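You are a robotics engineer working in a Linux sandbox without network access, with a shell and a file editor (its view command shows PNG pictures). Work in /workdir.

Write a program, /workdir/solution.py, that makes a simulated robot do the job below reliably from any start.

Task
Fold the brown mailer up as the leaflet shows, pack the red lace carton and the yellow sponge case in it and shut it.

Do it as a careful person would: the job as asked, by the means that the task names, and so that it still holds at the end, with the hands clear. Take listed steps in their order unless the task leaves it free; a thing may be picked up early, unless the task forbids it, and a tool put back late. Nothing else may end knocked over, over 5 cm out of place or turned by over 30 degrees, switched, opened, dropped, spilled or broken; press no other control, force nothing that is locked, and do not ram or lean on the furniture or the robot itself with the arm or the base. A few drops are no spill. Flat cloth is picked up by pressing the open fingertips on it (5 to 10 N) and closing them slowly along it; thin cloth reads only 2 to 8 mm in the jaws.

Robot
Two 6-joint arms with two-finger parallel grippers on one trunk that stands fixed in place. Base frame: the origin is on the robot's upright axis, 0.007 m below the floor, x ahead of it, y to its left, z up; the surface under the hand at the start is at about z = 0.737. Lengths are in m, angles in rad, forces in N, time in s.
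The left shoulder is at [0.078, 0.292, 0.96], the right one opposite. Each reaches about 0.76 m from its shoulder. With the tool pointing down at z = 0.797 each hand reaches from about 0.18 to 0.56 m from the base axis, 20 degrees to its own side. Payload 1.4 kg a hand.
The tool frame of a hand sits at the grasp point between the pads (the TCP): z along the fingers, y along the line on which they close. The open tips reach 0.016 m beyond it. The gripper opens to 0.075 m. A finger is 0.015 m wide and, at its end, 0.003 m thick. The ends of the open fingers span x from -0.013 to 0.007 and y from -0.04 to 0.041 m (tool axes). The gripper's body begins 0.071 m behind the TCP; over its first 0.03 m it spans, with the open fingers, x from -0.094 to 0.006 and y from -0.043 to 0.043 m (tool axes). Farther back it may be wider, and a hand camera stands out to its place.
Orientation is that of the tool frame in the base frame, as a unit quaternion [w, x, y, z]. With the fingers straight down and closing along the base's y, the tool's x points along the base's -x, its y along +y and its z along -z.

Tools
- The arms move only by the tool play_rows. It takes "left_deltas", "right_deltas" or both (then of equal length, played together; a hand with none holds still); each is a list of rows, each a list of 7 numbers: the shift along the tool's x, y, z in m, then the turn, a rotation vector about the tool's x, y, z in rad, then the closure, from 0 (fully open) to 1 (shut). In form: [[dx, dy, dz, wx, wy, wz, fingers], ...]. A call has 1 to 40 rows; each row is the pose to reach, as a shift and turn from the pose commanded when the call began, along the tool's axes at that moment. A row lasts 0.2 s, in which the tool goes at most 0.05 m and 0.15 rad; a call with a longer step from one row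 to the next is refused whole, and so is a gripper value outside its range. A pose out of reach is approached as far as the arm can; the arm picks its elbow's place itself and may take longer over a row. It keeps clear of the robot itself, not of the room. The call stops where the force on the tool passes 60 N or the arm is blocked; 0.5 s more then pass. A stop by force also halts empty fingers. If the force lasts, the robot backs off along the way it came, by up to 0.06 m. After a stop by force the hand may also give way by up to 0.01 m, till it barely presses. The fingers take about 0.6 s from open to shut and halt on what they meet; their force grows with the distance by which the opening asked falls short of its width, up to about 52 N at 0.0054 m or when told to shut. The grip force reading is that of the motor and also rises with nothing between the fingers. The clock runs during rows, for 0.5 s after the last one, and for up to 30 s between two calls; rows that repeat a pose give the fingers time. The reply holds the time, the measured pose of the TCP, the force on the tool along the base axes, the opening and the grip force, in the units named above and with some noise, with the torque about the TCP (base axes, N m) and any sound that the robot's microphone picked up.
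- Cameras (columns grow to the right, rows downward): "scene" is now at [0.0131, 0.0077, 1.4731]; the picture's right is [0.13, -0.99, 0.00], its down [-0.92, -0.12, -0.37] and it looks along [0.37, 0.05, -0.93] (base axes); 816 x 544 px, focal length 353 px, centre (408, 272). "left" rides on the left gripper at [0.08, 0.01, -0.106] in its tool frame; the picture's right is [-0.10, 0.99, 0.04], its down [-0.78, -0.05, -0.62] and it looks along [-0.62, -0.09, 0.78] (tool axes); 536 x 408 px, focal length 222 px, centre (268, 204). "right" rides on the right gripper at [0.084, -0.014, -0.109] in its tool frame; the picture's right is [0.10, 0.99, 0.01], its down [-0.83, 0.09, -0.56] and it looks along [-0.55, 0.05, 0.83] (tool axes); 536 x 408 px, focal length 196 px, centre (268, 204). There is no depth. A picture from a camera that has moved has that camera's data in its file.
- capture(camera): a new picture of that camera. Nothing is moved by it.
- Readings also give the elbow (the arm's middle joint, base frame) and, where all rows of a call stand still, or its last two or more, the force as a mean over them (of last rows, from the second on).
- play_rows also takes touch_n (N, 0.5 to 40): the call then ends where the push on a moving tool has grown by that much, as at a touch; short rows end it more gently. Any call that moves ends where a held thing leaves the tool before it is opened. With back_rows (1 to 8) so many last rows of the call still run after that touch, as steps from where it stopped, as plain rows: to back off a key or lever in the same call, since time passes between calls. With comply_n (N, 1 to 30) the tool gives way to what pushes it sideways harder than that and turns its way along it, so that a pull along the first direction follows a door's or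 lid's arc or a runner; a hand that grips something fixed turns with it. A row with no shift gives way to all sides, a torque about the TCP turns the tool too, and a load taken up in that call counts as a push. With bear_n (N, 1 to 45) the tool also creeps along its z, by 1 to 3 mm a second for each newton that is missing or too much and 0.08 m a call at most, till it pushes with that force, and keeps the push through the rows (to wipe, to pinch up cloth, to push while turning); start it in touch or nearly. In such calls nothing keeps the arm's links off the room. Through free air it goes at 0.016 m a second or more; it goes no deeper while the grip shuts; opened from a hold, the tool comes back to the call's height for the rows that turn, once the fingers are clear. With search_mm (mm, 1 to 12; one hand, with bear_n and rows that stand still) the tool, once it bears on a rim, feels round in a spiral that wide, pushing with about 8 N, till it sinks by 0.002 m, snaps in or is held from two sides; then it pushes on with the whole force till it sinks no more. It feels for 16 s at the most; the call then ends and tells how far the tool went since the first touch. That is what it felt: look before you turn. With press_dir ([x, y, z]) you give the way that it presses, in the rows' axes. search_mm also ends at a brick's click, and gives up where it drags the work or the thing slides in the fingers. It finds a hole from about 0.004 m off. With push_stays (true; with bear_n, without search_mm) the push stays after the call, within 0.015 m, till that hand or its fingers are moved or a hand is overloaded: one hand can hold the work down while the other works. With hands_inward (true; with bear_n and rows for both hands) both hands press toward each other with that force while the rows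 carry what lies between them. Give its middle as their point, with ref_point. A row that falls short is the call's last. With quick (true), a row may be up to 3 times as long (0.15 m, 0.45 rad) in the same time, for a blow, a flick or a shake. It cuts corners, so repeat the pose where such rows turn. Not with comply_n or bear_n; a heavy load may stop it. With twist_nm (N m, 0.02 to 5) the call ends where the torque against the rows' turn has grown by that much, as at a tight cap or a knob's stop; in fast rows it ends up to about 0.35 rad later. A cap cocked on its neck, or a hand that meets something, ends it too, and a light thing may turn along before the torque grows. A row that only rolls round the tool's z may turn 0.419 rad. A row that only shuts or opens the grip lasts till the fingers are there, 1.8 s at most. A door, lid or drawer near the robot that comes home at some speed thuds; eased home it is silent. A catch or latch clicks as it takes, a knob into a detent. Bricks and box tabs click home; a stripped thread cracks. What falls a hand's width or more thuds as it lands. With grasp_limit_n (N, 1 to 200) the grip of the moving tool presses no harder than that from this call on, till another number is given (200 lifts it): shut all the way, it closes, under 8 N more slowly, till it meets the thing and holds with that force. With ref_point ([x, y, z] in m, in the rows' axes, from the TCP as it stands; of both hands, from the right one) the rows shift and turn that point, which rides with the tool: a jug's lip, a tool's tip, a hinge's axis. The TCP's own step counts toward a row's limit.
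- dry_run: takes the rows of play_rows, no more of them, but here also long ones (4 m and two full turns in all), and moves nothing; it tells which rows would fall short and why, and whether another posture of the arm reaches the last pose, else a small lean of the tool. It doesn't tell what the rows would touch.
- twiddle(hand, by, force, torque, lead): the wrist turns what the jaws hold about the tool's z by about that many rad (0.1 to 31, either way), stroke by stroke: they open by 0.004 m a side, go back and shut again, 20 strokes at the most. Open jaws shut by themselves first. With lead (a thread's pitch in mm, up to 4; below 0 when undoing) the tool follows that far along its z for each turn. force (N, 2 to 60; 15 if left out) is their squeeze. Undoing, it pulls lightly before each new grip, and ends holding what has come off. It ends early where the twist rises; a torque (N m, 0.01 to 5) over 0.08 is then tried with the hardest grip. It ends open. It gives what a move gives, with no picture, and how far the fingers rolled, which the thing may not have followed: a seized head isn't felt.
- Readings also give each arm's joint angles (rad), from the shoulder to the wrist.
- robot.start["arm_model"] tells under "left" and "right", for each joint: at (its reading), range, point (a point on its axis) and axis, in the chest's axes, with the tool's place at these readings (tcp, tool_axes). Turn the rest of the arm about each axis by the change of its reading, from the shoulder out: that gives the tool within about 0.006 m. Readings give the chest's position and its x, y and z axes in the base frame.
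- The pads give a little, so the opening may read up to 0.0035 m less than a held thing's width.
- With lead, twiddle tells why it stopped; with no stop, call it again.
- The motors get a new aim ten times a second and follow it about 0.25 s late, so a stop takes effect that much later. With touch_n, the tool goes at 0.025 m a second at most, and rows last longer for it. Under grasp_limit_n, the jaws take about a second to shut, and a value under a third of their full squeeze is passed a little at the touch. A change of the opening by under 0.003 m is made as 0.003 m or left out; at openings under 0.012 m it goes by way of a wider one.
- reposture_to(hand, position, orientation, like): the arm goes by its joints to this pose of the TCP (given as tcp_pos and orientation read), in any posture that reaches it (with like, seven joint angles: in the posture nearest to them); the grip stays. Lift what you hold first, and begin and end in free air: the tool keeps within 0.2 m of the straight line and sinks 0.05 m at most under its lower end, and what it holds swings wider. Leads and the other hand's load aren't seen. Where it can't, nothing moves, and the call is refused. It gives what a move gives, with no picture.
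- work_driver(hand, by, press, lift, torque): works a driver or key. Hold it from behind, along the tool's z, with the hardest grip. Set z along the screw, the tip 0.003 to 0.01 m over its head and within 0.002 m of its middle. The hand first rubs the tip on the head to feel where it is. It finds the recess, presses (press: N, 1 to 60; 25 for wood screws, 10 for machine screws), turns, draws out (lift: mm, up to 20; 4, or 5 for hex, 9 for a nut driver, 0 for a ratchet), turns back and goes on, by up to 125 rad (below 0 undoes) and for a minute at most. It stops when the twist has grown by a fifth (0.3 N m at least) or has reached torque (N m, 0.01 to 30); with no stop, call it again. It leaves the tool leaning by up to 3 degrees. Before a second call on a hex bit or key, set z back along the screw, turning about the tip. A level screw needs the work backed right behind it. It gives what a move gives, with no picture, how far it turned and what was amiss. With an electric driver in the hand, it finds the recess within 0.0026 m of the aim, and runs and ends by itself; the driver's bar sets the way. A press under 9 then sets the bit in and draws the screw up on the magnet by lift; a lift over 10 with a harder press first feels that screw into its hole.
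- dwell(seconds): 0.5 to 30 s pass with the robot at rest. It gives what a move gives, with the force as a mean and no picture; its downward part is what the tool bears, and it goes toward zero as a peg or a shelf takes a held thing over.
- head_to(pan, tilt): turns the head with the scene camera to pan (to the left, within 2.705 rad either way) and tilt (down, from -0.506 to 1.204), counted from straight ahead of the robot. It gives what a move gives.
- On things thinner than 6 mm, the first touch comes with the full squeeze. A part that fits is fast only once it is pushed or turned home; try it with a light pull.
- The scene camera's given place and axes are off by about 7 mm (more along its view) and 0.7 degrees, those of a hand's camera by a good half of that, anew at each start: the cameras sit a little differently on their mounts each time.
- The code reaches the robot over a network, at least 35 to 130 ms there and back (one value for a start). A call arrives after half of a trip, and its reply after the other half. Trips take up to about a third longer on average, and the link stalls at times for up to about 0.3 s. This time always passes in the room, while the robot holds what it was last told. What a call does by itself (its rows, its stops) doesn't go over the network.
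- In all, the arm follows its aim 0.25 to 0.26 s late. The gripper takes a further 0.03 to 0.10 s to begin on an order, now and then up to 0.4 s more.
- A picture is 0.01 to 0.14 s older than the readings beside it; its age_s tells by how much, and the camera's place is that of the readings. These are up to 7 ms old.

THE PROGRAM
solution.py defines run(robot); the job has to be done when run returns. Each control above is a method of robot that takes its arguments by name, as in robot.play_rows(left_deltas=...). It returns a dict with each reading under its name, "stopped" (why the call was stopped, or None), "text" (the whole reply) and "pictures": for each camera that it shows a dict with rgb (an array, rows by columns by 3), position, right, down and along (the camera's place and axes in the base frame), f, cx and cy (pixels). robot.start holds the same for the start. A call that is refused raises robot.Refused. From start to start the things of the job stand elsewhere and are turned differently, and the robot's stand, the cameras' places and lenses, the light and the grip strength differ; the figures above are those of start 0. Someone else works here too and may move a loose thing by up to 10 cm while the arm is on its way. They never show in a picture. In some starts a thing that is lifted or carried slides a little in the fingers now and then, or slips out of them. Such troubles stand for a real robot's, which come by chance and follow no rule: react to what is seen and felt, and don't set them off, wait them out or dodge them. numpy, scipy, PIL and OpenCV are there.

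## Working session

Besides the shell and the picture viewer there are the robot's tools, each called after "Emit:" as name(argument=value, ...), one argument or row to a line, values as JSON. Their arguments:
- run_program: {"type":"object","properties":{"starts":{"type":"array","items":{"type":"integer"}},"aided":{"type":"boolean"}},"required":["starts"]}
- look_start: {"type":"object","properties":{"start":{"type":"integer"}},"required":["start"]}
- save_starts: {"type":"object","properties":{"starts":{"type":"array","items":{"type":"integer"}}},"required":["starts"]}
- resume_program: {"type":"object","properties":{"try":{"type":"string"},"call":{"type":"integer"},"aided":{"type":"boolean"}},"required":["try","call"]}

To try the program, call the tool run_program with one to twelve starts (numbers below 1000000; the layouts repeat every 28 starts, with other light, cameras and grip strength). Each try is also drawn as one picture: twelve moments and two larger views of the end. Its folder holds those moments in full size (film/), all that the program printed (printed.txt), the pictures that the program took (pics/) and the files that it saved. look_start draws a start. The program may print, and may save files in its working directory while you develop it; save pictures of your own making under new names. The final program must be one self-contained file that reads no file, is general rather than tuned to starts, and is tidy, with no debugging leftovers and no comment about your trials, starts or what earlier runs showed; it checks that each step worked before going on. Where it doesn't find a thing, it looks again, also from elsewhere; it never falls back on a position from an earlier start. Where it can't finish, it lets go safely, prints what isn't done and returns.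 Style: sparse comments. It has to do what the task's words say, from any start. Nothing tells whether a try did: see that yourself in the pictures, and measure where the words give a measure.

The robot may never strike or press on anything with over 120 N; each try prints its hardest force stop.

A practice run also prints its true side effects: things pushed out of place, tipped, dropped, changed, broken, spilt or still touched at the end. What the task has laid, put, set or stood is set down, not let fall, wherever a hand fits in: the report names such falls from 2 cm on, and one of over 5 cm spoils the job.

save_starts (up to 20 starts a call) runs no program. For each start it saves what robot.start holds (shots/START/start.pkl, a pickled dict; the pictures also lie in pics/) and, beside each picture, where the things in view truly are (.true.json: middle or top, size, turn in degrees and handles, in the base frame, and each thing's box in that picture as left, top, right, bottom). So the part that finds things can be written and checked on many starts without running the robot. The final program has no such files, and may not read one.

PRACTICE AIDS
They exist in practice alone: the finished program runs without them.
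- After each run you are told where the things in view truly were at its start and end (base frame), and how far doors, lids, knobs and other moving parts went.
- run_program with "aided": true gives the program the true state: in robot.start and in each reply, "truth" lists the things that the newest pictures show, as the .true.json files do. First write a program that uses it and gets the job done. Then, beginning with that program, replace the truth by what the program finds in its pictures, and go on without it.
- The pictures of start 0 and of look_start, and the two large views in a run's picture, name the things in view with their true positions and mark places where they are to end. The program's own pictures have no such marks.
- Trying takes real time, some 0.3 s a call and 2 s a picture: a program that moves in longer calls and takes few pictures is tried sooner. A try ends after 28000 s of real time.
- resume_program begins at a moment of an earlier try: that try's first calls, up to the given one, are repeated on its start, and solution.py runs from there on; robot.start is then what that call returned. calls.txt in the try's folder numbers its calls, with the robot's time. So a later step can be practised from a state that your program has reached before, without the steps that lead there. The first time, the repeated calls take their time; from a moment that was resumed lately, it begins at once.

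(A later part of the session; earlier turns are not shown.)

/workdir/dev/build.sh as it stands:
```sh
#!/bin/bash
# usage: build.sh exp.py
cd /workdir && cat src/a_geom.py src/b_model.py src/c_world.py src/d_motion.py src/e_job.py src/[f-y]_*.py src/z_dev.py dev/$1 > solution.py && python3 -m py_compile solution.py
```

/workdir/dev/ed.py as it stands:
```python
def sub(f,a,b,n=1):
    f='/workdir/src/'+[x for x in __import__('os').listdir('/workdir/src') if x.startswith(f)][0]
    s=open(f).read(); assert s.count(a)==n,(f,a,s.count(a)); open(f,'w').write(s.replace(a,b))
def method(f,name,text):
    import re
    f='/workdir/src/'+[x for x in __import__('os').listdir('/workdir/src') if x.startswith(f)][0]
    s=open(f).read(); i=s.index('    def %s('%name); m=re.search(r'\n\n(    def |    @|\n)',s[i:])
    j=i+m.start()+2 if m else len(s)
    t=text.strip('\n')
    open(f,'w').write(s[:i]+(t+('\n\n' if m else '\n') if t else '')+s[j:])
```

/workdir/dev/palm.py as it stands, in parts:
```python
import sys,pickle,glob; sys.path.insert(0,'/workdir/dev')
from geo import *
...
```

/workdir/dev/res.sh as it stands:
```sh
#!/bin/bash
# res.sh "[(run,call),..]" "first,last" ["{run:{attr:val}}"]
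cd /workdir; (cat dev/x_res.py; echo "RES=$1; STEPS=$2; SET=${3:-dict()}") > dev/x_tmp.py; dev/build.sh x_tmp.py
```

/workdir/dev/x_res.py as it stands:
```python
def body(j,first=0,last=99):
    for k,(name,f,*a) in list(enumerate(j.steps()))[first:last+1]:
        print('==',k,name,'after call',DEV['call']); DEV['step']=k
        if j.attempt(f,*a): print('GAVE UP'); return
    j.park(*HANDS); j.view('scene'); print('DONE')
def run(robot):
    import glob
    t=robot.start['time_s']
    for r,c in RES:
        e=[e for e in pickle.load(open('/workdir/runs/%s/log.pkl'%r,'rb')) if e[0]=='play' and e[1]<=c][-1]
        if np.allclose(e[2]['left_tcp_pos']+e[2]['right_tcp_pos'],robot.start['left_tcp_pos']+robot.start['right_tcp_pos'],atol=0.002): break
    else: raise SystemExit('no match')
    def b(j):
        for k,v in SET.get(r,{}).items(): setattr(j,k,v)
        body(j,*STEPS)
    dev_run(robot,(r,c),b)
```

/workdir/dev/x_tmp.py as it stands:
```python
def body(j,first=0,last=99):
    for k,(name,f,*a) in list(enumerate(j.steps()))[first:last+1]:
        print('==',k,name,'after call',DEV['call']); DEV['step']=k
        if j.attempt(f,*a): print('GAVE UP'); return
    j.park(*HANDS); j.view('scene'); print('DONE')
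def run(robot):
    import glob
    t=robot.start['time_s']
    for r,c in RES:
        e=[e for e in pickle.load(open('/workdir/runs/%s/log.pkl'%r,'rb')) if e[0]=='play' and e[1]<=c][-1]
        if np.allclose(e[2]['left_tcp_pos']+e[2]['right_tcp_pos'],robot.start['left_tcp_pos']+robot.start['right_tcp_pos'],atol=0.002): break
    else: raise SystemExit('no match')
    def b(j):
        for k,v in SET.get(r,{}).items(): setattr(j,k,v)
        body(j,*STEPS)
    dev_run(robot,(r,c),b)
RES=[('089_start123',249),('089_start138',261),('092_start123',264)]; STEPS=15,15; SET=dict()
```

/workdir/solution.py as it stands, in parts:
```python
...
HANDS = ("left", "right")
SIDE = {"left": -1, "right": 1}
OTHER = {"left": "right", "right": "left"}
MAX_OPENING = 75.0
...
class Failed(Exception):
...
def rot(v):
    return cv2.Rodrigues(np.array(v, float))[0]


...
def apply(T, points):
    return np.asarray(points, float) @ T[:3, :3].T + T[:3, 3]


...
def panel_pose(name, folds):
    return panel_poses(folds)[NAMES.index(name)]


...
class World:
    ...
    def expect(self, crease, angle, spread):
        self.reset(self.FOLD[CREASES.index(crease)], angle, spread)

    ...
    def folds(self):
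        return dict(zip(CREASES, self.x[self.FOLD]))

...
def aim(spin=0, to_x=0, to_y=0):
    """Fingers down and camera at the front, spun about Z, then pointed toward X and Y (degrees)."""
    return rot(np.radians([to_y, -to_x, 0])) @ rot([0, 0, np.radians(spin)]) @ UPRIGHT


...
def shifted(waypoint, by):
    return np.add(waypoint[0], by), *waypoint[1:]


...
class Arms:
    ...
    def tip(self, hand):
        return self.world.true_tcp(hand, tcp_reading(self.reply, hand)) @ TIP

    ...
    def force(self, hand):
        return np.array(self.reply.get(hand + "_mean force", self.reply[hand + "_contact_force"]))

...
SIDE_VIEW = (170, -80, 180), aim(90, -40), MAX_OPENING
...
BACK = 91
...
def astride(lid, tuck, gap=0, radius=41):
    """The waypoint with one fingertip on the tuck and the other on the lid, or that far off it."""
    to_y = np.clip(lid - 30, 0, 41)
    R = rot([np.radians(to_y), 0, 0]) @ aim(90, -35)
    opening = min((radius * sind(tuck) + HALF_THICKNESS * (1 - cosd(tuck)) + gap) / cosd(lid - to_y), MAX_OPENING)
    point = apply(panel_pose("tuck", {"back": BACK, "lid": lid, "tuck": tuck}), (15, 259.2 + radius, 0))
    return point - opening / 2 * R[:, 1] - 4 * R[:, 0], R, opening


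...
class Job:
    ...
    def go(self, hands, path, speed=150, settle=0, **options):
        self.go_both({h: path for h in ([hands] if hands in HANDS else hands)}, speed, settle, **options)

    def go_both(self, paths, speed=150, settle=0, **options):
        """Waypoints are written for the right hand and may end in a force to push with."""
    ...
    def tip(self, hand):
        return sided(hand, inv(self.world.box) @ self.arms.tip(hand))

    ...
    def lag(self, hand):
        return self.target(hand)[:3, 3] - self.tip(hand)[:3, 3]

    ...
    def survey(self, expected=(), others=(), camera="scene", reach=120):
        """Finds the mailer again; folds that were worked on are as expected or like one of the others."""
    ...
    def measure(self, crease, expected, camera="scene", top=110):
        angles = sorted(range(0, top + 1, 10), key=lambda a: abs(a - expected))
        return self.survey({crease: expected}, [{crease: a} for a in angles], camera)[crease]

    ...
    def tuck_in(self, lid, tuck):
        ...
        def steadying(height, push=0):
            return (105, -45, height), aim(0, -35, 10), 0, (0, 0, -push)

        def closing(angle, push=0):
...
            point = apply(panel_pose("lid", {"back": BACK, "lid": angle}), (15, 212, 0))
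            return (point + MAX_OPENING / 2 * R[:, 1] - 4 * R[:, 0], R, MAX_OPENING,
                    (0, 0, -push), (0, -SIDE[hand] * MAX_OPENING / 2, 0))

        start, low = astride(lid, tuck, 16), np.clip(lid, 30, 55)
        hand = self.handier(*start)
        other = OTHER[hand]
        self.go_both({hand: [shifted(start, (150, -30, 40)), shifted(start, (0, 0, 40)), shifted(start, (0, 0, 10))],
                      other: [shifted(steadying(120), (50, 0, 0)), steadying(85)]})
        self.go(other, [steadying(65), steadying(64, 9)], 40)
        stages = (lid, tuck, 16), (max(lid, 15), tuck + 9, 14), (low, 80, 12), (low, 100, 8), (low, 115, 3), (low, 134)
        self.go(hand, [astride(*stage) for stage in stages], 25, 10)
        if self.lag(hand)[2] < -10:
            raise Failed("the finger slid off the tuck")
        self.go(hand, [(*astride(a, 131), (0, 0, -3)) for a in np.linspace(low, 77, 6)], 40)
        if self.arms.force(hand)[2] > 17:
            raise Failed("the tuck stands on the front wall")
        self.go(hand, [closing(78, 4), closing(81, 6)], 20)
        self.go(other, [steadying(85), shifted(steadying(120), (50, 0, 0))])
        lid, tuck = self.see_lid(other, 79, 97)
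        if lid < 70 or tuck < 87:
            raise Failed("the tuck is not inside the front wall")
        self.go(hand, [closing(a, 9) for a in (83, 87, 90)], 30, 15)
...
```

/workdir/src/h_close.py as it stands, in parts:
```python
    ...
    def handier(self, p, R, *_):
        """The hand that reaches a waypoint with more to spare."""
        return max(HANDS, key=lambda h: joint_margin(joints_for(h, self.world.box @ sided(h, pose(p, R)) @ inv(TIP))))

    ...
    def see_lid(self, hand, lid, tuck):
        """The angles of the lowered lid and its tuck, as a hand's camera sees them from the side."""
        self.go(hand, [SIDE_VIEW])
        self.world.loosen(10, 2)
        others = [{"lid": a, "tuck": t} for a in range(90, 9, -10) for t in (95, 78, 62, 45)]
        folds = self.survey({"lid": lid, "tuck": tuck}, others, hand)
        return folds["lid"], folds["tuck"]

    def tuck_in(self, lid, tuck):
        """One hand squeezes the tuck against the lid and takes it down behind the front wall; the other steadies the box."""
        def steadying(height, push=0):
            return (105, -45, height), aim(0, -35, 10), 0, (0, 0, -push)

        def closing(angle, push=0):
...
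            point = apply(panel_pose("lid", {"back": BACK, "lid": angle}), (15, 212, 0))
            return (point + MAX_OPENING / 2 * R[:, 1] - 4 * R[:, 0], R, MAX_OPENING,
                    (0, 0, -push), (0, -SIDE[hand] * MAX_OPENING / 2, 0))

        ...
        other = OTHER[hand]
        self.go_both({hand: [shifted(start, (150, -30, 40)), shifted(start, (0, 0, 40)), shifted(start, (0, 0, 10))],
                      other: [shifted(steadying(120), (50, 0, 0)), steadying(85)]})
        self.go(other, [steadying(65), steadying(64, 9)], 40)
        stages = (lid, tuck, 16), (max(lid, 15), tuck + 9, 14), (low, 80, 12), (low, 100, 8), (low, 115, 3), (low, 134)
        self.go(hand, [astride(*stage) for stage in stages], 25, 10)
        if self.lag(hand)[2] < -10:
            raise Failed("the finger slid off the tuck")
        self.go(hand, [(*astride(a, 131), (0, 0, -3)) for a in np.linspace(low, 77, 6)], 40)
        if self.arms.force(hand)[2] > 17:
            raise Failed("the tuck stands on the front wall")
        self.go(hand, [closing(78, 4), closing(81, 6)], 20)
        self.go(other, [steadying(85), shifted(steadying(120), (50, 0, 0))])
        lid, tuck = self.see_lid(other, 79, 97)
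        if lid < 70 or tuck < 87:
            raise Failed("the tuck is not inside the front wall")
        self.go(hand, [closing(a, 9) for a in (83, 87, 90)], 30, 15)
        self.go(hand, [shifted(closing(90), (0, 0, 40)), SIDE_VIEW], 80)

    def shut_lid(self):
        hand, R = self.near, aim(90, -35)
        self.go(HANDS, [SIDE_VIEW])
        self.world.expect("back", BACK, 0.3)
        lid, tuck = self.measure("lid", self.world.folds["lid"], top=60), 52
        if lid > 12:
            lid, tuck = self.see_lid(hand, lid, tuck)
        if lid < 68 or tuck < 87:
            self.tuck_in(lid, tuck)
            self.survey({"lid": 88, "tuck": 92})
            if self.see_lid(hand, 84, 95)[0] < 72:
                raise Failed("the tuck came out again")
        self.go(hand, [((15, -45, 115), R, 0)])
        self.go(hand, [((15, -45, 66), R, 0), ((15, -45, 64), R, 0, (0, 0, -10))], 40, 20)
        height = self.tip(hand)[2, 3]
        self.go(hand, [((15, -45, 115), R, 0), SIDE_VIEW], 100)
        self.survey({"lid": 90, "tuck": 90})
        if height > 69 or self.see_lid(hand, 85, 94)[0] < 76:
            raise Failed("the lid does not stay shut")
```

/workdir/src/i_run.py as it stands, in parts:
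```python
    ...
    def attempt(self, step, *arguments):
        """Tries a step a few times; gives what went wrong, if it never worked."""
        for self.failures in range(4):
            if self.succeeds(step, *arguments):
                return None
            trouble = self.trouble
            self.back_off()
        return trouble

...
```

Emit:
resume_program(
  try="089_start123",
  call=249,
  aided=true,
)

```text
start 123: the program ran to its end; ended at 592 s after 23 calls; force stops 0; side effects: none; picture: runs/094_start123/film.png
truly, at the start (base frame, m): brown mailer middle [0.399, -0.06, 0.73], turned -83.0 degrees; red lace carton middle [0.331, 0.341, 0.738], turned -103.0 degrees; brown mailer inside top [0.403, -0.06, 0.732], turned -83.0 degrees; yellow sponge case middle [0.519, -0.398, 0.738], turned 25.0 degrees; brown mailer left front ear middle [0.287, 0.063, 0.73], turned to -0.0 degrees (shut 90.0, open 0.0); brown mailer left wall top middle [0.379, 0.114, 0.73], turned to 0.0 degrees (shut 90.0, open 0.0); brown mailer left outer wall middle [0.383, 0.079, 0.73], turned to 0.0 degrees (shut 90.0, open 0.0); brown mailer left inner wall middle [0.375, 0.148, 0.73], turned to 0.0 degrees (shut 90.0, open 0.0); brown mailer front wall middle [0.302, -0.072, 0.73], turned to 0.0 degrees (shut 90.0, open 0.0); brown mailer left back ear middle [0.48, 0.085, 0.73], turned to 0.0 degrees (shut 90.0, open 0.0); brown mailer right inner wall middle [0.424, -0.268, 0.73], turned to 0.0 degrees (shut 90.0, open 0.0); brown mailer right front ear middle [0.319, -0.205, 0.73], turned to -0.0 degrees (shut 90.0, open 0.0); brown mailer back wall middle [0.497, -0.049, 0.73], turned to -0.0 degrees (shut 90.0, open 0.0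); brown mailer right wall top middle [0.42, -0.234, 0.73], turned to 0.0 degrees (shut 90.0, open 0.0); brown mailer right outer wall middle [0.416, -0.199, 0.73], turned to 0.0 degrees (shut 90.0, open 0.0); brown mailer left lid wing middle [0.58, 0.083, 0.73], turned to 0.0 degrees (shut 90.0, open 0.0)
truly, at the end (base frame, m): brown mailer middle [0.418, -0.004, 0.73], turned -91.0 degrees; brown mailer right wall top middle [0.416, -0.11, 0.793], turned to 90.8 degrees (shut 90.0, open 0.0); brown mailer left wall top middle [0.42, 0.101, 0.793], turned to 89.6 degrees (shut 90.0, open 0.0); brown mailer right outer wall middle [0.416, -0.113, 0.762], turned to 89.6 degrees (shut 90.0, open 0.0); brown mailer right inner wall middle [0.416, -0.106, 0.762], turned to 88.5 degrees (shut 90.0, open 0.0); brown mailer right lid wing middle [0.416, -0.102, 0.767], turned to 89.1 degrees (shut 90.0, open 0.0); brown mailer left outer wall middle [0.421, 0.104, 0.762], turned to 89.6 degrees (shut 90.0, open 0.0); brown mailer left inner wall middle [0.42, 0.097, 0.762], turned to 89.8 degrees (shut 90.0, open 0.0); brown mailer left lid wing middle [0.42, 0.093, 0.767], turned to 89.1 degrees (shut 90.0, open 0.0); lace holder middle [0.68, 0.363, 0.736], turned -84.0 degrees; brown mailer front wall middle [0.351, -0.003, 0.761], turned to 89.2 degrees (shut 90.0, open 0.0); brown mailer lid middle [0.419, -0.004, 0.791], turned to 90.8 degrees (shut 90.0, open 0.0); brown mailer tuck flap middle [0.354, -0.003, 0.76], turned to 88.8 degrees (shut 90.0, open 0.0)
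truly, parts that move: brown mailer left front ear turns from 90 (shut) to 0 (open) degrees: -0 at the start, -0 to -0 on the way, -0 at the end; brown mailer left wall top turns from 90 (shut) to 0 (open) degrees: 0 at the start, 0 to 89.6 on the way, 89.6 at the end; brown mailer left outer wall turns from 90 (shut) to 0 (open) degrees: 0 at the start, 0 to 90.4 on the way, 89.6 at the end; brown mailer left inner wall turns from 90 (shut) to 0 (open) degrees: 0 at the start, 0 to 89.8 on the way, 89.8 at the end; brown mailer front wall turns from 90 (shut) to 0 (open) degrees: 0 at the start, 0 to 89.7 on the way, 89.2 at the end; brown mailer left back ear turns from 90 (shut) to 0 (open) degrees: 0 at the start, 0 to 0 on the way, 0 at the end; brown mailer right inner wall turns from 90 (shut) to 0 (open) degrees: 0 at the start, 0 to 88.5 on the way, 88.5 at the end; brown mailer right front ear turns from 90 (shut) to 0 (open) degrees: -0 at the start, -0 to -0 on the way, -0 at the end
```

Emit:
resume_program(
  try="089_start138",
  call=261,
  aided=true,
)

```text
start 138: the program ran to its end; ended at 602 s after 15 calls; force stops 0; side effects: none; picture: runs/095_start138/film.png
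truly, at the start (base frame, m): brown mailer middle [0.359, -0.021, 0.725], turned -50.0 degrees; red lace carton middle [0.343, 0.351, 0.732], turned -39.0 degrees; brown mailer inside top [0.362, -0.019, 0.726], turned -50.0 degrees; yellow sponge case middle [0.404, -0.387, 0.732], turned -86.0 degrees; brown mailer right front ear middle [0.372, -0.187, 0.725], turned to -0.0 degrees (shut 90.0, open 0.0); brown mailer right outer wall middle [0.449, -0.128, 0.725], turned to 0.0 degrees (shut 90.0, open 0.0); brown mailer left back ear middle [0.346, 0.144, 0.725], turned to 0.0 degrees (shut 90.0, open 0.0); brown mailer front wall middle [0.284, -0.084, 0.725], turned to 0.0 degrees (shut 90.0, open 0.0); brown mailer right wall top middle [0.472, -0.155, 0.725], turned to 0.0 degrees (shut 90.0, open 0.0); brown mailer left outer wall middle [0.268, 0.086, 0.725], turned to 0.0 degrees (shut 90.0, open 0.0); brown mailer left wall top middle [0.246, 0.112, 0.725], turned to 0.0 degrees (shut 90.0, open 0.0); brown mailer left inner wall middle [0.224, 0.139, 0.725], turned to 0.0 degrees (shut 90.0, open 0.0); brown mailer right inner wall middle [0.494, -0.181, 0.725], turned to 0.0 degrees (shut 90.0, open 0.0); brown mailer left lid wing middle [0.431, 0.197, 0.725], turned to 0.0 degrees (shut 90.0, open 0.0); brown mailer back wall middle [0.434, 0.042, 0.725], turned to -0.0 degrees (shut 90.0, open 0.0); brown mailer left front ear middle [0.198, 0.019, 0.725], turned to -0.0 degrees (shut 90.0, open 0.0)
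truly, at the end (base frame, m): brown mailer middle [0.438, -0.004, 0.725], turned -76.0 degrees; red lace carton middle [0.436, 0.041, 0.735], turned 14.0 degrees; brown mailer inside top [0.442, -0.003, 0.726], turned -76.0 degrees; yellow sponge case middle [0.461, -0.038, 0.735], turned 13.0 degrees; brown mailer right lid wing middle [0.458, -0.1, 0.805], turned to 88.2 degrees (shut 90.0, open 0.0); brown mailer right wall top middle [0.463, -0.106, 0.788], turned to 90.7 degrees (shut 90.0, open 0.0); brown mailer right outer wall middle [0.464, -0.109, 0.757], turned to 89.6 degrees (shut 90.0, open 0.0); brown mailer left wall top middle [0.413, 0.098, 0.788], turned to 91.3 degrees (shut 90.0, open 0.0); brown mailer left lid wing middle [0.411, 0.09, 0.805], turned to 88.2 degrees (shut 90.0, open 0.0); brown mailer left outer wall middle [0.412, 0.101, 0.757], turned to 89.6 degrees (shut 90.0, open 0.0); brown mailer left inner wall middle [0.414, 0.095, 0.757], turned to 88.0 degrees (shut 90.0, open 0.0); brown mailer tuck flap middle [0.37, -0.02, 0.851], turned to 51.5 degrees (shut 90.0, open 0.0); brown mailer lid middle [0.449, -0.001, 0.824], turned to 55.0 degrees (shut 90.0, open 0.0); brown mailer front wall middle [0.374, -0.02, 0.756], turned to 90.8 degrees (shut 90.0, open 0.0); lace stud middle [0.626, 0.292, 0.74], turned -85.0 degrees; brown mailer back wall middle [0.502, 0.012, 0.757], turned to 91.2 degrees (shut 90.0, open 0.0)
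truly, parts that move: brown mailer right front ear turns from 90 (shut) to 0 (open) degrees: -0 at the start, -34.9 to 148.4 on the way, 89.6 at the end; brown mailer right outer wall turns from 90 (shut) to 0 (open) degrees: 0 at the start, 0 to 90.3 on the way, 89.6 at the end; brown mailer left back ear turns from 90 (shut) to 0 (open) degrees: 0 at the start, 0 to 149.9 on the way, 89.6 at the end; brown mailer front wall turns from 90 (shut) to 0 (open) degrees: 0 at the start, 0 to 148.5 on the way, 90.8 at the end; brown mailer right wall top turns from 90 (shut) to 0 (open) degrees: 0 at the start, 0 to 94.7 on the way, 90.7 at the end; brown mailer left outer wall turns from 90 (shut) to 0 (open) degrees: 0 at the start, -0.2 to 90.4 on the way, 89.6 at the end; brown mailer left wall top turns from 90 (shut) to 0 (open) degrees: 0 at the start, 0 to 98.9 on the way, 91.3 at the end; brown mailer left inner wall turns from 90 (shut) to 0 (open) degrees: 0 at the start, 0 to 111.4 on the way, 88 at the end
```

```bash
cd /workdir && dev/tk 094_start123 252 260 7; dev/tk 095_start138 264 272 7
```

```text
252 L [-105,-46,85] e[0,-1,0] F[1,5,-1] w0 R [11,54,233] e[-1,-2,0] F[-4,11,2] w49 lid=-0 tuck=52 B419,-3,-91
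253 L [-105,-47,64] e[9,0,9] F[-1,-1,9] w0 lid=-0 tuck=52 B419,-3,-91
254 R [9,-3,143] e[-3,-8,4] F[2,-5,5] w37 lid=34 tuck=125 B419,-3,-91
255 R [8,-34,70] e[-7,-1,6] F[1,-2,6] w41 lid=79 tuck=125 B420,-3,-90
256 R [11,-49,78] e[-7,11,6] F[0,-1,1] w75 lid=81 tuck=97 B418,-4,-91
257 L [-156,-49,118] e[-1,-4,-2] F[0,1,-3] w0 lid=81 tuck=97 B418,-4,-91
258 L [-170,-80,179] e[0,0,-1] F[0,3,1] w75 lid=81 tuck=97 B418,-4,-91
   pic left lid=81 tuck=97 B418,-4,-91
260 R [14,-56,70] e[-7,5,8] F[1,-2,13] w75 lid=91 tuck=89 B418,-4,-91
  seen 1 scene 333 of 402 [421.   -3.4 731.3 -90.5]  tuck=47 
  seen 2 left 234 of 451 [420.   -4.5 731.3 -89.9]  lid=80 tuck=95 
  seen 3 scene 343 of 375 [420.8  -4.6 731.2 -90.6]  lid=87 tuck=87 
  seen 4 right 347 of 453 [418.9  -3.8 731.5 -91.9]  lid=83 tuck=93 
  seen 5 scene 343 of 374 [420.   -4.3 731.5 -90.7]  lid=89 tuck=87 
  seen 6 right 367 of 444 [418.   -5.5 731.7 -92. ]  lid=83 tuck=94 
DONE
264 L [-105,-46,86] e[0,-1,1] F[0,-1,2] w0 R [11,56,231] e[-1,-1,-2] F[-3,9,1] w49 lid=-1 tuck=52 B418,0,-91
265 L [-103,-47,67] e[11,1,12] F[-3,-1,15] w0 lid=-1 tuck=52 B419,-1,-91
266 R [8,-4,142] e[-3,-9,3] F[2,-6,5] w37 lid=44 tuck=99 B434,3,-84
267 R [13,-34,65] e[-2,-1,1] F[4,-3,7] w40 lid=84 tuck=68 B445,10,-77
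268 R [14,-54,74] e[-4,7,2] F[2,-2,2] w75 lid=86 tuck=55 B445,10,-77
269 L [-154,-45,119] e[1,0,-1] F[1,0,-3] w0 lid=86 tuck=53 B445,10,-77
270 L [-170,-79,179] e[0,1,-1] F[1,-1,-1] w75 lid=86 tuck=53 B445,10,-77
   pic left lid=86 tuck=53 B445,10,-77
272 L [-179,-67,178] e[0,0,0] F[1,1,0] w75 R [7,-80,74] e[0,1,0] F[1,-3,4] w75 lid=86 tuck=52 B445,10,-77
  seen 1 scene 306 of 353 [414.9  -0.5 724.4 -90.3]  tuck=49 
  seen 2 left 232 of 363 [438.7   9.3 724.6 -78. ]  lid=87 tuck=84 
RETRY shut_lid the tuck is not inside the front wall
```

```bash
cd /workdir && cat > /tmp/e.py <<'EOF'
import sys; sys.path.insert(0,'/workdir/dev')
from ed import *
sub('e','''    R = rot([np.radians(to_y), 0, 0]) @ aim(90, -35)
    opening = min(''','''    R = rot([np.radians(to_y), 0, 0]) @ aim(90, -30)
    opening = min(''')
sub('e','(15, 259.2 + radius, 0)','(-20, 259.2 + radius, 0)')
sub('e','np.clip(lid - 30, 0, 41)','np.clip(lid - 28, 0, 41)')
sub('h','(105, -45, height)','(105, -15, height)')
sub('h','steadying(64, 9)','steadying(64, 12)')
sub('h','''np.clip(lid, 30, 55)''','''np.clip(lid, 12, 55)''')
sub('h','''        stages = (lid, tuck, 16), (max(lid, 15), tuck + 9, 14), (low, 80, 12), (low, 100, 8), (low, 115, 3), (low, 134)
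''','''        stages = [(lid, tuck, 16), (max(lid, 15), tuck + 8, 14), (max(lid, 27), 72, 12), (max(lid, 22), 85, 8),
                  (low, 100, 5), (low, 115), (low, 138)]
''')
sub('h','astride(a, 131)','astride(a, 135)')
sub('h','(15, 212, 0)','(0, 212, 0)')
EOF
python3 /tmp/e.py; dev/res.sh "[('089_start123',249),('089_start138',261),('092_start123',264)]" 15,15; sed -i 's/for self.failures in range(4)/for self.failures in range(1)/; s/self.go(hand, \[astride(\*stage) for stage in stages\], 25, 10)/[self.go(hand, [astride(*stage)], 25) for stage in stages]/' solution.py
```

```text
(no output)
```

Emit:
resume_program(
  try="089_start138",
  call=261,
  aided=true,
)

```text
start 138: the program ran to its end; ended at 604 s after 21 calls; force stops 0; side effects: none; picture: runs/096_start138/film.png
truly, at the start (base frame, m): brown mailer middle [0.359, -0.021, 0.725], turned -50.0 degrees; red lace carton middle [0.343, 0.351, 0.732], turned -39.0 degrees; brown mailer inside top [0.362, -0.019, 0.726], turned -50.0 degrees; yellow sponge case middle [0.404, -0.387, 0.732], turned -86.0 degrees; brown mailer right front ear middle [0.372, -0.187, 0.725], turned to -0.0 degrees (shut 90.0, open 0.0); brown mailer right outer wall middle [0.449, -0.128, 0.725], turned to 0.0 degrees (shut 90.0, open 0.0); brown mailer left back ear middle [0.346, 0.144, 0.725], turned to 0.0 degrees (shut 90.0, open 0.0); brown mailer front wall middle [0.284, -0.084, 0.725], turned to 0.0 degrees (shut 90.0, open 0.0); brown mailer right wall top middle [0.472, -0.155, 0.725], turned to 0.0 degrees (shut 90.0, open 0.0); brown mailer left outer wall middle [0.268, 0.086, 0.725], turned to 0.0 degrees (shut 90.0, open 0.0); brown mailer left wall top middle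 [0.246, 0.112, 0.725], turned to 0.0 degrees (shut 90.0, open 0.0); brown mailer left inner wall middle [0.224, 0.139, 0.725], turned to 0.0 degrees (shut 90.0, open 0.0); brown mailer right inner wall middle [0.494, -0.181, 0.725], turned to 0.0 degrees (shut 90.0, open 0.0); brown mailer left lid wing middle [0.431, 0.197, 0.725], turned to 0.0 degrees (shut 90.0, open 0.0); brown mailer back wall middle [0.434, 0.042, 0.725], turned to -0.0 degrees (shut 90.0, open 0.0); brown mailer left front ear middle [0.198, 0.019, 0.725], turned to -0.0 degrees (shut 90.0, open 0.0)
truly, at the end (base frame, m): brown mailer middle [0.415, -0.005, 0.725], turned -91.0 degrees; yellow sponge case middle [0.43, -0.044, 0.735], turned -2.0 degrees; brown mailer right wall top middle [0.413, -0.111, 0.788], turned to 90.6 degrees (shut 90.0, open 0.0); brown mailer left wall top middle [0.417, 0.1, 0.788], turned to 91.3 degrees (shut 90.0, open 0.0); brown mailer right outer wall middle [0.412, -0.114, 0.757], turned to 89.6 degrees (shut 90.0, open 0.0); brown mailer left outer wall middle [0.417, 0.103, 0.757], turned to 89.6 degrees (shut 90.0, open 0.0); brown mailer right lid wing middle [0.41, -0.103, 0.769], turned to 88.9 degrees (shut 90.0, open 0.0); brown mailer left lid wing middle [0.414, 0.092, 0.769], turned to 88.9 degrees (shut 90.0, open 0.0); brown mailer right inner wall middle [0.413, -0.107, 0.757], turned to 88.7 degrees (shut 90.0, open 0.0); brown mailer left inner wall middle [0.417, 0.096, 0.757], turned to 88.1 degrees (shut 90.0, open 0.0); brown mailer lid middle [0.415, -0.005, 0.792], turned to 85.0 degrees (shut 90.0, open 0.0); brown mailer tuck flap middle [0.351, -0.004, 0.768], turned to 94.2 degrees (shut 90.0, open 0.0); brown mailer front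 wall middle [0.348, -0.004, 0.756], turned to 89.2 degrees (shut 90.0, open 0.0); brown mailer back wall middle [0.481, -0.007, 0.757], turned to 91.2 degrees (shut 90.0, open 0.0); lace stud middle [0.626, 0.292, 0.74], turned -85.0 degrees; lace stud middle [0.622, 0.334, 0.74], turned -85.0 degrees
truly, parts that move: brown mailer right front ear turns from 90 (shut) to 0 (open) degrees: -0 at the start, -0 to 89.6 on the way, 89.6 at the end; brown mailer right outer wall turns from 90 (shut) to 0 (open) degrees: 0 at the start, 0 to 89.6 on the way, 89.6 at the end; brown mailer left back ear turns from 90 (shut) to 0 (open) degrees: 0 at the start, 0 to 0 on the way, 0 at the end; brown mailer front wall turns from 90 (shut) to 0 (open) degrees: 0 at the start, 0 to 90.3 on the way, 89.2 at the end; brown mailer right wall top turns from 90 (shut) to 0 (open) degrees: 0 at the start, 0 to 90.7 on the way, 90.6 at the end; brown mailer left outer wall turns from 90 (shut) to 0 (open) degrees: 0 at the start, 0 to 90.4 on the way, 89.6 at the end; brown mailer left wall top turns from 90 (shut) to 0 (open) degrees: 0 at the start, 0 to 91.3 on the way, 91.3 at the end; brown mailer left inner wall turns from 90 (shut) to 0 (open) degrees: 0 at the start, 0 to 88.1 on the way, 88.1 at the end
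```

```bash
cd /workdir && dev/tk 096_start138 264 278 3
```

```text
264 L [-105,-16,86] e[0,-1,1] F[0,-2,2] w0 R [-25,56,234] e[-1,-1,1] F[-1,4,0] w49 lid=-1 tuck=52 B418,0,-91
265 L [-103,-17,66] e[14,2,15] F[-3,0,15] w0 lid=-1 tuck=52 B419,-2,-91
266 R [-24,57,222] e[-1,0,0] F[-6,8,4] w48 lid=1 tuck=58 B419,-2,-91
267 R [-26,20,202] e[-2,4,0] F[4,-5,-2] w52 lid=14 tuck=68 B419,-2,-91
268 R [-26,-6,176] e[-3,1,1] F[-3,4,3] w57 lid=27 tuck=76 B419,-2,-91
269 R [-24,-1,175] e[-1,-3,1] F[0,-1,4] w54 lid=25 tuck=80 B419,-2,-91
270 R [-23,14,179] e[0,-8,1] F[4,-7,2] w49 lid=18 tuck=92 B419,-2,-91
271 R [-24,15,171] e[0,-8,2] F[-1,0,6] w40 lid=19 tuck=106 B419,-2,-91
272 R [-25,21,161] e[-1,-9,3] F[1,-3,6] w30 lid=20 tuck=131 B419,-2,-91
273 R [-26,-31,69] e[-6,0,4] F[-1,-4,7] w38 lid=80 tuck=131 B419,-2,-91
274 R [-4,-51,77] e[-7,9,4] F[1,-2,2] w75 lid=83 tuck=96 B417,-3,-91
275 L [-154,-16,118] e[1,-1,-2] F[1,0,-2] w0 lid=84 tuck=95 B415,-5,-91
276 L [-169,-80,179] e[1,0,-1] F[1,-3,-2] w75 lid=85 tuck=95 B415,-6,-91
   pic left lid=85 tuck=95 B415,-6,-91
278 L [-174,-75,177] e[0,0,0] F[-1,-1,2] w75 R [-7,-50,76] e[-1,0,0] F[1,-2,0] w75 lid=85 tuck=94 B415,-5,-91
  seen 1 scene 304 of 353 [414.8  -0.4 724.4 -90.3]  tuck=48 
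  seen 2 left 349 of 430 [409.4  -5.4 724.5 -90.4]  lid=96 tuck=79 
RETRY shut_lid the tuck is not inside the front wall
```

```bash
cd /workdir && cat > /tmp/e.py <<'EOF'
import sys; sys.path.insert(0,'/workdir/dev')
from ed import *
s=open('/workdir/src/h_close.py').read()
a=s.index("        self.go(hand, [closing(78, 4)"); b=s.index("    def shut_lid")
s=s[:a]+'''        self.go(hand, [closing(78, 4), closing(81, 6), closing(86, 9), closing(90, 9)], 25, 15)
        self.go_both({hand: [shifted(closing(90), (0, 0, 40)), SIDE_VIEW], other: [steadying(110), SIDE_VIEW]}, 80)

'''+s[b:]
s=s.replace("np.linspace(low, 77, 6)","np.linspace(low, 76, 7)")
open('/workdir/src/h_close.py','w').write(s)
EOF
python3 /tmp/e.py; tail -3 runs/095_start138/log.txt | cut -c1-60; dev/res.sh "[('095_start138',276),('092_start123',264)]" 15,15; sed -i 's/for self.failures in range(4)/for self.failures in range(1)/' solution.py; grep -n "FINGER" src/*.py | cut -c1-170
```

```text
#275 t596 | L [-212,35,110] e[1,0,0] F[-2,-3,1] w0 
#276 t602 | R [208,-55,108] e[0,-1,-2] F[0,0,0] w0 
GAVE UP
src/a_geom.py:77:FINGER = np.array([(7, 36, 17), (7, 42, 17), (-13, 36, 17), (-55, 36, -71), (10, 36, -71), (10, 72, -71)])
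src/c_world.py:207:        corners = (view.project(self.mount[view.camera], FINGER * (1, s, 1)) for s in (-1, 1))
```

```bash
cd /workdir && tail -2 runs/095_start138/calls.txt | cut -c1-100; tail -1 runs/092_start123/calls.txt | cut -c1-100
```

```text
275 596.0 s play_rows
276 602.0 s play_rows
264 581.0 s play_rows
```

Emit:
resume_program(
  try="095_start138",
  call=276,
  aided=true,
)

```text
start 138: the program ran to its end; ended at 648 s after 18 calls; force stops 0; side effects: none; picture: runs/097_start138/film.png
truly, at the start (base frame, m): brown mailer middle [0.359, -0.021, 0.725], turned -50.0 degrees; red lace carton middle [0.343, 0.351, 0.732], turned -39.0 degrees; brown mailer inside top [0.362, -0.019, 0.726], turned -50.0 degrees; yellow sponge case middle [0.404, -0.387, 0.732], turned -86.0 degrees; brown mailer right front ear middle [0.372, -0.187, 0.725], turned to -0.0 degrees (shut 90.0, open 0.0); brown mailer right outer wall middle [0.449, -0.128, 0.725], turned to 0.0 degrees (shut 90.0, open 0.0); brown mailer left back ear middle [0.346, 0.144, 0.725], turned to 0.0 degrees (shut 90.0, open 0.0); brown mailer front wall middle [0.284, -0.084, 0.725], turned to 0.0 degrees (shut 90.0, open 0.0); brown mailer right wall top middle [0.472, -0.155, 0.725], turned to 0.0 degrees (shut 90.0, open 0.0); brown mailer left outer wall middle [0.268, 0.086, 0.725], turned to 0.0 degrees (shut 90.0, open 0.0); brown mailer left wall top middle [0.246, 0.112, 0.725], turned to 0.0 degrees (shut 90.0, open 0.0); brown mailer left inner wall middle [0.224, 0.139, 0.725], turned to 0.0 degrees (shut 90.0, open 0.0); brown mailer right inner wall middle [0.494, -0.181, 0.725], turned to 0.0 degrees (shut 90.0, open 0.0); brown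 mailer left lid wing middle [0.431, 0.197, 0.725], turned to 0.0 degrees (shut 90.0, open 0.0); brown mailer back wall middle [0.434, 0.042, 0.725], turned to -0.0 degrees (shut 90.0, open 0.0); brown mailer left front ear middle [0.198, 0.019, 0.725], turned to -0.0 degrees (shut 90.0, open 0.0)
truly, at the end (base frame, m): brown mailer middle [0.472, -0.001, 0.725], turned -94.0 degrees; red lace carton middle [0.482, 0.043, 0.735], turned -3.0 degrees; yellow sponge case middle [0.482, -0.04, 0.735], turned -4.0 degrees; brown mailer right wall top middle [0.464, -0.106, 0.788], turned to 90.7 degrees (shut 90.0, open 0.0); brown mailer right lid wing middle [0.461, -0.098, 0.803], turned to 88.2 degrees (shut 90.0, open 0.0); brown mailer left lid wing middle [0.476, 0.097, 0.803], turned to 88.2 degrees (shut 90.0, open 0.0); brown mailer left wall top middle [0.48, 0.104, 0.788], turned to 91.3 degrees (shut 90.0, open 0.0); brown mailer right outer wall middle [0.464, -0.109, 0.757], turned to 89.6 degrees (shut 90.0, open 0.0); brown mailer left outer wall middle [0.48, 0.108, 0.757], turned to 89.6 degrees (shut 90.0, open 0.0); brown mailer right inner wall middle [0.464, -0.102, 0.757], turned to 88.7 degrees (shut 90.0, open 0.0); brown mailer left inner wall middle [0.48, 0.1, 0.757], turned to 88.1 degrees (shut 90.0, open 0.0); lace stud middle [0.626, 0.292, 0.74], turned -85.0 degrees; brown mailer lid middle [0.482, -0.001, 0.822], turned to 57.0 degrees (shut 90.0, open 0.0); brown mailer tuck flap middle [0.4, 0.005, 0.85], turned to 44.7 degrees (shut 90.0, open 0.0); lace stud middle [0.622, 0.334, 0.74], turned -85.0 degrees; brown mailer front wall middle [0.406, 0.004, 0.756], turned to 90.8 degrees (shut 90.0, open 0.0)
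truly, parts that move: brown mailer right front ear turns from 90 (shut) to 0 (open) degrees: -0 at the start, -0 to 89.6 on the way, 89.6 at the end; brown mailer right outer wall turns from 90 (shut) to 0 (open) degrees: 0 at the start, 0 to 90.4 on the way, 89.6 at the end; brown mailer left back ear turns from 90 (shut) to 0 (open) degrees: 0 at the start, 0 to 0 on the way, 0 at the end; brown mailer front wall turns from 90 (shut) to 0 (open) degrees: 0 at the start, 0 to 91.2 on the way, 90.8 at the end; brown mailer right wall top turns from 90 (shut) to 0 (open) degrees: 0 at the start, 0 to 91.1 on the way, 90.7 at the end; brown mailer left outer wall turns from 90 (shut) to 0 (open) degrees: 0 at the start, 0 to 90.4 on the way, 89.6 at the end; brown mailer left wall top turns from 90 (shut) to 0 (open) degrees: 0 at the start, 0 to 91.3 on the way, 91.3 at the end; brown mailer left inner wall turns from 90 (shut) to 0 (open) degrees: 0 at the start, 0 to 88.1 on the way, 88.1 at the end
```

```bash
cd /workdir && dev/tk 097_start138 280 290 7
```

```text
   pic left lid=55 tuck=52 B438,-4,-76
281 L [23,-56,153] e[-1,0,0] F[1,1,2] w56 R [105,-16,85] e[0,-1,0] F[0,0,1] w0 lid=55 tuck=52 B438,-4,-76
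282 R [104,-16,65] e[-12,1,15] F[3,-2,14] w0 lid=55 tuck=52 B438,-4,-76
283 L [20,-27,104] e[-4,-9,-5] F[-1,-2,2] w34 lid=71 tuck=77 B467,-3,-89
284 L [24,-32,69] e[4,-2,2] F[-1,-3,6] w38 lid=84 tuck=71 B476,-5,-93
285 L [2,-56,76] e[9,5,14] F[-8,-5,22] w74 lid=88 tuck=30 B476,-5,-93
286 L [-170,-78,179] e[0,2,-1] F[2,4,2] w75 R [170,-80,178] e[0,0,-2] F[-1,-1,0] w75 lid=57 tuck=45 B472,-1,-94
   pic scene lid=57 tuck=45 B472,-1,-94
288 L [-171,-81,179] e[-1,-1,-1] F[1,-7,-1] w75 lid=57 tuck=45 B472,-1,-94
   pic left lid=57 tuck=45 B472,-1,-94
290 L [-170,-82,179] e[-1,0,0] F[0,0,2] w75 R [194,-58,176] e[1,0,-2] F[0,1,1] w75 lid=57 tuck=45 B472,-1,-94
  seen 1 scene 342 of 382 [434.   -5.1 724.7 -75.6]  lid=82 tuck=85 
  seen 2 scene 355 of 394 [433.8  -4.3 724.7 -75.6]  lid=54 tuck=84 
  seen 3 left 263 of 366 [431.4  -4.8 724.5 -75.9]  lid=53 tuck=53 
  seen 4 scene 338 of 366 [468.3  -1.8 724.5 -93.9]  lid=88 tuck=92 
  seen 5 scene 339 of 366 [467.8  -1.5 724.  -93.6]  lid=88 tuck=92 
  seen 6 left 350 of 389 [467.6  -0.  724.  -94.4]  lid=56 tuck=46 
RETRY shut_lid the tuck came out again
```

```bash
cd /workdir && cat > /tmp/e.py <<'EOF'
import sys; sys.path.insert(0,'/workdir/dev')
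from ed import *
s=open('/workdir/src/h_close.py').read()
a=s.index("    def tuck_in")
s=s[:a]+'''    def steady(self, hand):
        """Holds the box down by a side wall."""
        rim = (105, -15, 65), aim(0, -35, 10), 0
        self.go(hand, [shifted(rim, (50, 0, 55)), shifted(rim, (0, 0, 20))])
        self.go(hand, [rim, (*rim, (0, 0, -13))], 40)
        return [shifted(rim, (10, 0, 45)), SIDE_VIEW]

    def raise_lid(self, lid, tuck):
        """Lifts a lid that is half shut by the edge of its tuck."""
        def under(angle, gap=0):
            R = rot([np.radians(np.interp(angle, (0, 45), (25, 42))), 0, 0]) @ aim(90, -35)
            edge = apply(panel_pose("tuck", {"back": BACK, "lid": angle, "tuck": tuck}), (-15, 316, 0))
            return edge + 18 * R[:, 2] + (5 + gap) * R[:, 1], R, 0

        hand = self.handier(*under(lid))
        away = self.steady(OTHER[hand])
        self.go(hand, [shifted(under(lid, 14), (0, -12, 60)), shifted(under(lid, 14), (0, -12, 15)), under(lid, 12)])
        self.go(hand, [under(a) for a in np.linspace(lid, -25, 9)], 60, 15)
        self.go(hand, [under(20, 10), shifted(under(25, 10), (190, 0, 20))], 100)
        self.go_both({hand: [SIDE_VIEW], OTHER[hand]: away})

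    def tuck_in(self, lid, tuck):
        """Squeezes the tuck toward the lid, takes it down behind the front wall and lets it spring against that."""
        def closing(angle, push=0):
            R = rot([np.radians(np.interp(angle, (78, 87), (6, -6))), 0, 0]) @ aim(90, -35)
            point = apply(panel_pose("lid", {"back": BACK, "lid": angle}), (0, 212, 0))
            return (point + MAX_OPENING / 2 * R[:, 1] - 4 * R[:, 0], R, MAX_OPENING,
                    (0, 0, -push), (0, -SIDE[hand] * MAX_OPENING / 2, 0))

        start, low = astride(lid, tuck, 16), max(lid, 12)
        hand = self.handier(*start)
        away = self.steady(OTHER[hand])
        self.go(hand, [shifted(start, (180, -30, 40)), shifted(start, (0, 0, 40)), shifted(start, (0, 0, 10))])
        stages = [(lid, tuck, 16), (max(lid, 15), tuck + 8, 14), (max(lid + 10, 27), max(tuck + 12, 74), 12),
                  (max(lid + 5, 22), 88, 8), (low, 100, 5), (low, 115), (low, 138)]
        self.go(hand, [astride(*stage) for stage in stages], 15, 5)
        if self.lag(hand)[2] < -12 or self.lag(hand)[1] > 20:
            raise Failed("the finger slid off the tuck")
        self.go(hand, [(*astride(a, 135), (0, 0, -3)) for a in np.linspace(low, 76, 7)], 40)
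        if self.arms.force(hand)[2] > 20:
            raise Failed("the lid is caught on a wall")
        self.go(hand, [closing(78, 4), closing(81, 6), closing(86, 9), closing(90, 9)], 25, 15)
        self.go_both({hand: [shifted(closing(90), (0, 0, 40)), SIDE_VIEW], OTHER[hand]: away}, 80)

    def find_lid(self):
        self.go(HANDS, [SIDE_VIEW])
        self.world.expect("back", BACK, 0.3)
        lid = self.measure("lid", min(self.world.folds["lid"], 60), top=60)
        return self.see_lid(self.near, lid, 60) if lid > 12 else (lid, 52)

    def shut_lid(self):
        hand, R = self.near, aim(90, -35)
        lid, tuck = self.find_lid()
        if 28 < lid < 68:
            self.raise_lid(lid, tuck)
            self.world.expect("lid", 10, 6)
            lid, tuck = self.find_lid()
        if lid < 68:
            self.tuck_in(lid, tuck)
            self.survey({"lid": 88, "tuck": 92})
            if self.see_lid(hand, 84, 95)[0] < 72:
                raise Failed("the tuck came out again")
        self.go(hand, [((15, -45, 115), R, 0)])
        self.go(hand, [((15, -45, 66), R, 0), ((15, -45, 64), R, 0, (0, 0, -10))], 40, 20)
        height = self.tip(hand)[2, 3]
        self.go(hand, [((15, -45, 115), R, 0), SIDE_VIEW], 100)
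        self.survey({"lid": 90, "tuck": 90})
        if height > 69 or self.see_lid(hand, 85, 94)[0] < 76:
            raise Failed("the lid does not stay shut")
'''
open('/workdir/src/h_close.py','w').write(s)
sub('a','(10, 72, -71)','(10, 64, -71)')
EOF
python3 /tmp/e.py; dev/res.sh "[('095_start138',276),('092_start123',264)]" 15,15; sed -i 's/for self.failures in range(4)/for self.failures in range(1)/' solution.py
```

```text
(no output)
```

Emit:
resume_program(
  try="095_start138",
  call=276,
  aided=true,
)

```text
start 138: the program ran to its end; ended at 690 s after 32 calls; force stops 0; side effects: none; picture: runs/098_start138/film.png
truly, at the start (base frame, m): brown mailer middle [0.359, -0.021, 0.725], turned -50.0 degrees; red lace carton middle [0.343, 0.351, 0.732], turned -39.0 degrees; brown mailer inside top [0.362, -0.019, 0.726], turned -50.0 degrees; yellow sponge case middle [0.404, -0.387, 0.732], turned -86.0 degrees; brown mailer right front ear middle [0.372, -0.187, 0.725], turned to -0.0 degrees (shut 90.0, open 0.0); brown mailer right outer wall middle [0.449, -0.128, 0.725], turned to 0.0 degrees (shut 90.0, open 0.0); brown mailer left back ear middle [0.346, 0.144, 0.725], turned to 0.0 degrees (shut 90.0, open 0.0); brown mailer front wall middle [0.284, -0.084, 0.725], turned to 0.0 degrees (shut 90.0, open 0.0); brown mailer right wall top middle [0.472, -0.155, 0.725], turned to 0.0 degrees (shut 90.0, open 0.0); brown mailer left outer wall middle [0.268, 0.086, 0.725], turned to 0.0 degrees (shut 90.0, open 0.0); brown mailer left wall top middle [0.246, 0.112, 0.725], turned to 0.0 degrees (shut 90.0, open 0.0); brown mailer left inner wall middle [0.224, 0.139, 0.725], turned to 0.0 degrees (shut 90.0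, open 0.0); brown mailer right inner wall middle [0.494, -0.181, 0.725], turned to 0.0 degrees (shut 90.0, open 0.0); brown mailer left lid wing middle [0.431, 0.197, 0.725], turned to 0.0 degrees (shut 90.0, open 0.0); brown mailer back wall middle [0.434, 0.042, 0.725], turned to -0.0 degrees (shut 90.0, open 0.0); brown mailer left front ear middle [0.198, 0.019, 0.725], turned to -0.0 degrees (shut 90.0, open 0.0)
truly, at the end (base frame, m): brown mailer right wall top middle [0.463, -0.113, 0.788], turned to 94.8 degrees (shut 90.0, open 0.0); brown mailer left wall top middle [0.417, 0.092, 0.788], turned to 91.3 degrees (shut 90.0, open 0.0); brown mailer right outer wall middle [0.463, -0.116, 0.757], turned to 89.6 degrees (shut 90.0, open 0.0); brown mailer left outer wall middle [0.416, 0.095, 0.757], turned to 89.6 degrees (shut 90.0, open 0.0); brown mailer right lid wing middle [0.461, -0.106, 0.762], turned to 89.0 degrees (shut 90.0, open 0.0); brown mailer right inner wall middle [0.462, -0.11, 0.756], turned to 84.5 degrees (shut 90.0, open 0.0); brown mailer left inner wall middle [0.417, 0.088, 0.757], turned to 88.0 degrees (shut 90.0, open 0.0); brown mailer left lid wing middle [0.418, 0.084, 0.762], turned to 89.1 degrees (shut 90.0, open 0.0); lace holder middle [0.649, 0.378, 0.73], turned -85.0 degrees; brown mailer front wall middle [0.374, -0.025, 0.756], turned to 89.2 degrees (shut 90.0, open 0.0); brown mailer lid middle [0.44, -0.011, 0.786], turned to 90.9 degrees (shut 90.0, open 0.0)
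truly, parts that move: brown mailer right front ear turns from 90 (shut) to 0 (open) degrees: -0 at the start, -0 to -0 on the way, -0 at the end; brown mailer right outer wall turns from 90 (shut) to 0 (open) degrees: 0 at the start, 0 to 90.4 on the way, 89.6 at the end; brown mailer left back ear turns from 90 (shut) to 0 (open) degrees: 0 at the start, 0 to 0 on the way, 0 at the end; brown mailer front wall turns from 90 (shut) to 0 (open) degrees: 0 at the start, 0 to 90.8 on the way, 89.2 at the end; brown mailer right wall top turns from 90 (shut) to 0 (open) degrees: 0 at the start, 0 to 95 on the way, 94.8 at the end; brown mailer left outer wall turns from 90 (shut) to 0 (open) degrees: 0 at the start, 0 to 89.6 on the way, 89.6 at the end; brown mailer left wall top turns from 90 (shut) to 0 (open) degrees: 0 at the start, 0 to 91.3 on the way, 91.3 at the end; brown mailer left inner wall turns from 90 (shut) to 0 (open) degrees: 0 at the start, 0 to 88 on the way, 88 at the end
```

```bash
cd /workdir && dev/tk 098_start138 282 300 9
```

```text
282 R [104,-17,65] e[-12,1,14] F[1,-3,15] w0 lid=55 tuck=52 B438,-4,-76
283 L [24,-98,102] e[-1,0,-1] F[-5,-2,2] w0 lid=55 tuck=52 B438,-4,-76
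284 L [26,93,218] e[0,-1,0] F[-4,-4,-2] w0 lid=-20 tuck=48 B438,-4,-76
285 L [-163,-50,193] e[1,1,0] F[3,3,1] w0 lid=-5 tuck=48 B438,-4,-76
286 L [-169,-79,180] e[1,1,0] F[-1,-3,-1] w75 R [170,-81,178] e[0,-1,-2] F[-1,1,-1] w75 lid=-5 tuck=48 B437,-7,-76
287 L [-169,-79,180] e[1,1,0] F[0,-2,-1] w75 R [170,-81,178] e[0,-1,-2] F[0,2,-1] w75 lid=-5 tuck=48 B437,-7,-76
   pic scene lid=-5 tuck=48 B437,-7,-76
289 R [103,-16,84] e[-2,-1,-1] F[1,3,0] w0 lid=-5 tuck=48 B437,-7,-76
290 R [104,-17,63] e[-13,1,13] F[-1,-1,12] w0 lid=-5 tuck=48 B437,-8,-76
291 L [24,76,235] e[1,0,1] F[6,7,2] w50 lid=-4 tuck=48 B437,-8,-76
292 L [23,-7,174] e[0,-3,1] F[-4,-3,0] w59 lid=32 tuck=68 B437,-8,-76
293 L [27,15,165] e[4,-15,7] F[0,-2,1] w29 lid=28 tuck=114 B452,-10,-82
294 L [26,22,160] e[3,-8,3] F[-7,-9,3] w30 R [105,-15,62] e[-12,3,11] F[-1,1,9] w0 lid=27 tuck=122 B454,-10,-83
295 L [24,-18,79] e[4,13,13] F[0,-3,8] w39 lid=73 tuck=130 B456,-11,-83
296 L [7,-43,71] e[15,18,9] F[0,-1,7] w75 lid=91 tuck=89 B445,-9,-78
297 L [-170,-77,179] e[0,3,-1] F[3,4,-1] w75 R [172,-81,178] e[2,-1,-2] F[1,7,-1] w75 lid=91 tuck=89 B442,-12,-77
   pic scene lid=91 tuck=89 B442,-12,-77
299 L [-171,-77,179] e[-1,3,-1] F[-1,-3,-1] w75 lid=91 tuck=89 B442,-12,-77
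   pic left lid=91 tuck=89 B442,-12,-77
  seen 3 left 264 of 364 [431.2  -3.8 724.7 -76. ]  lid=53 tuck=53 
  seen 4 scene 212 of 398 [473.3   3.4 724.9 -76.7]  lid=10 tuck=53 
  seen 5 scene 334 of 430 [433.   -6.2 724.7 -75.9]  lid=-7 tuck=53 
  seen 6 scene 333 of 430 [433.1  -6.4 724.9 -75.9]  lid=-7 tuck=54 
  seen 7 scene 333 of 360 [437.3 -10.6 724.8 -76.5]  lid=88 tuck=92 
  seen 8 left 432 of 459 [437.2 -12.1 725.  -76. ]  lid=84 tuck=92 
  seen 9 scene 364 of 394 [435.3  -8.9 725.  -76.8]  lid=89 tuck=86 
  seen 10 left 439 of 468 [435.5 -10.3 725.  -76.3]  lid=84 tuck=93 
DONE
```

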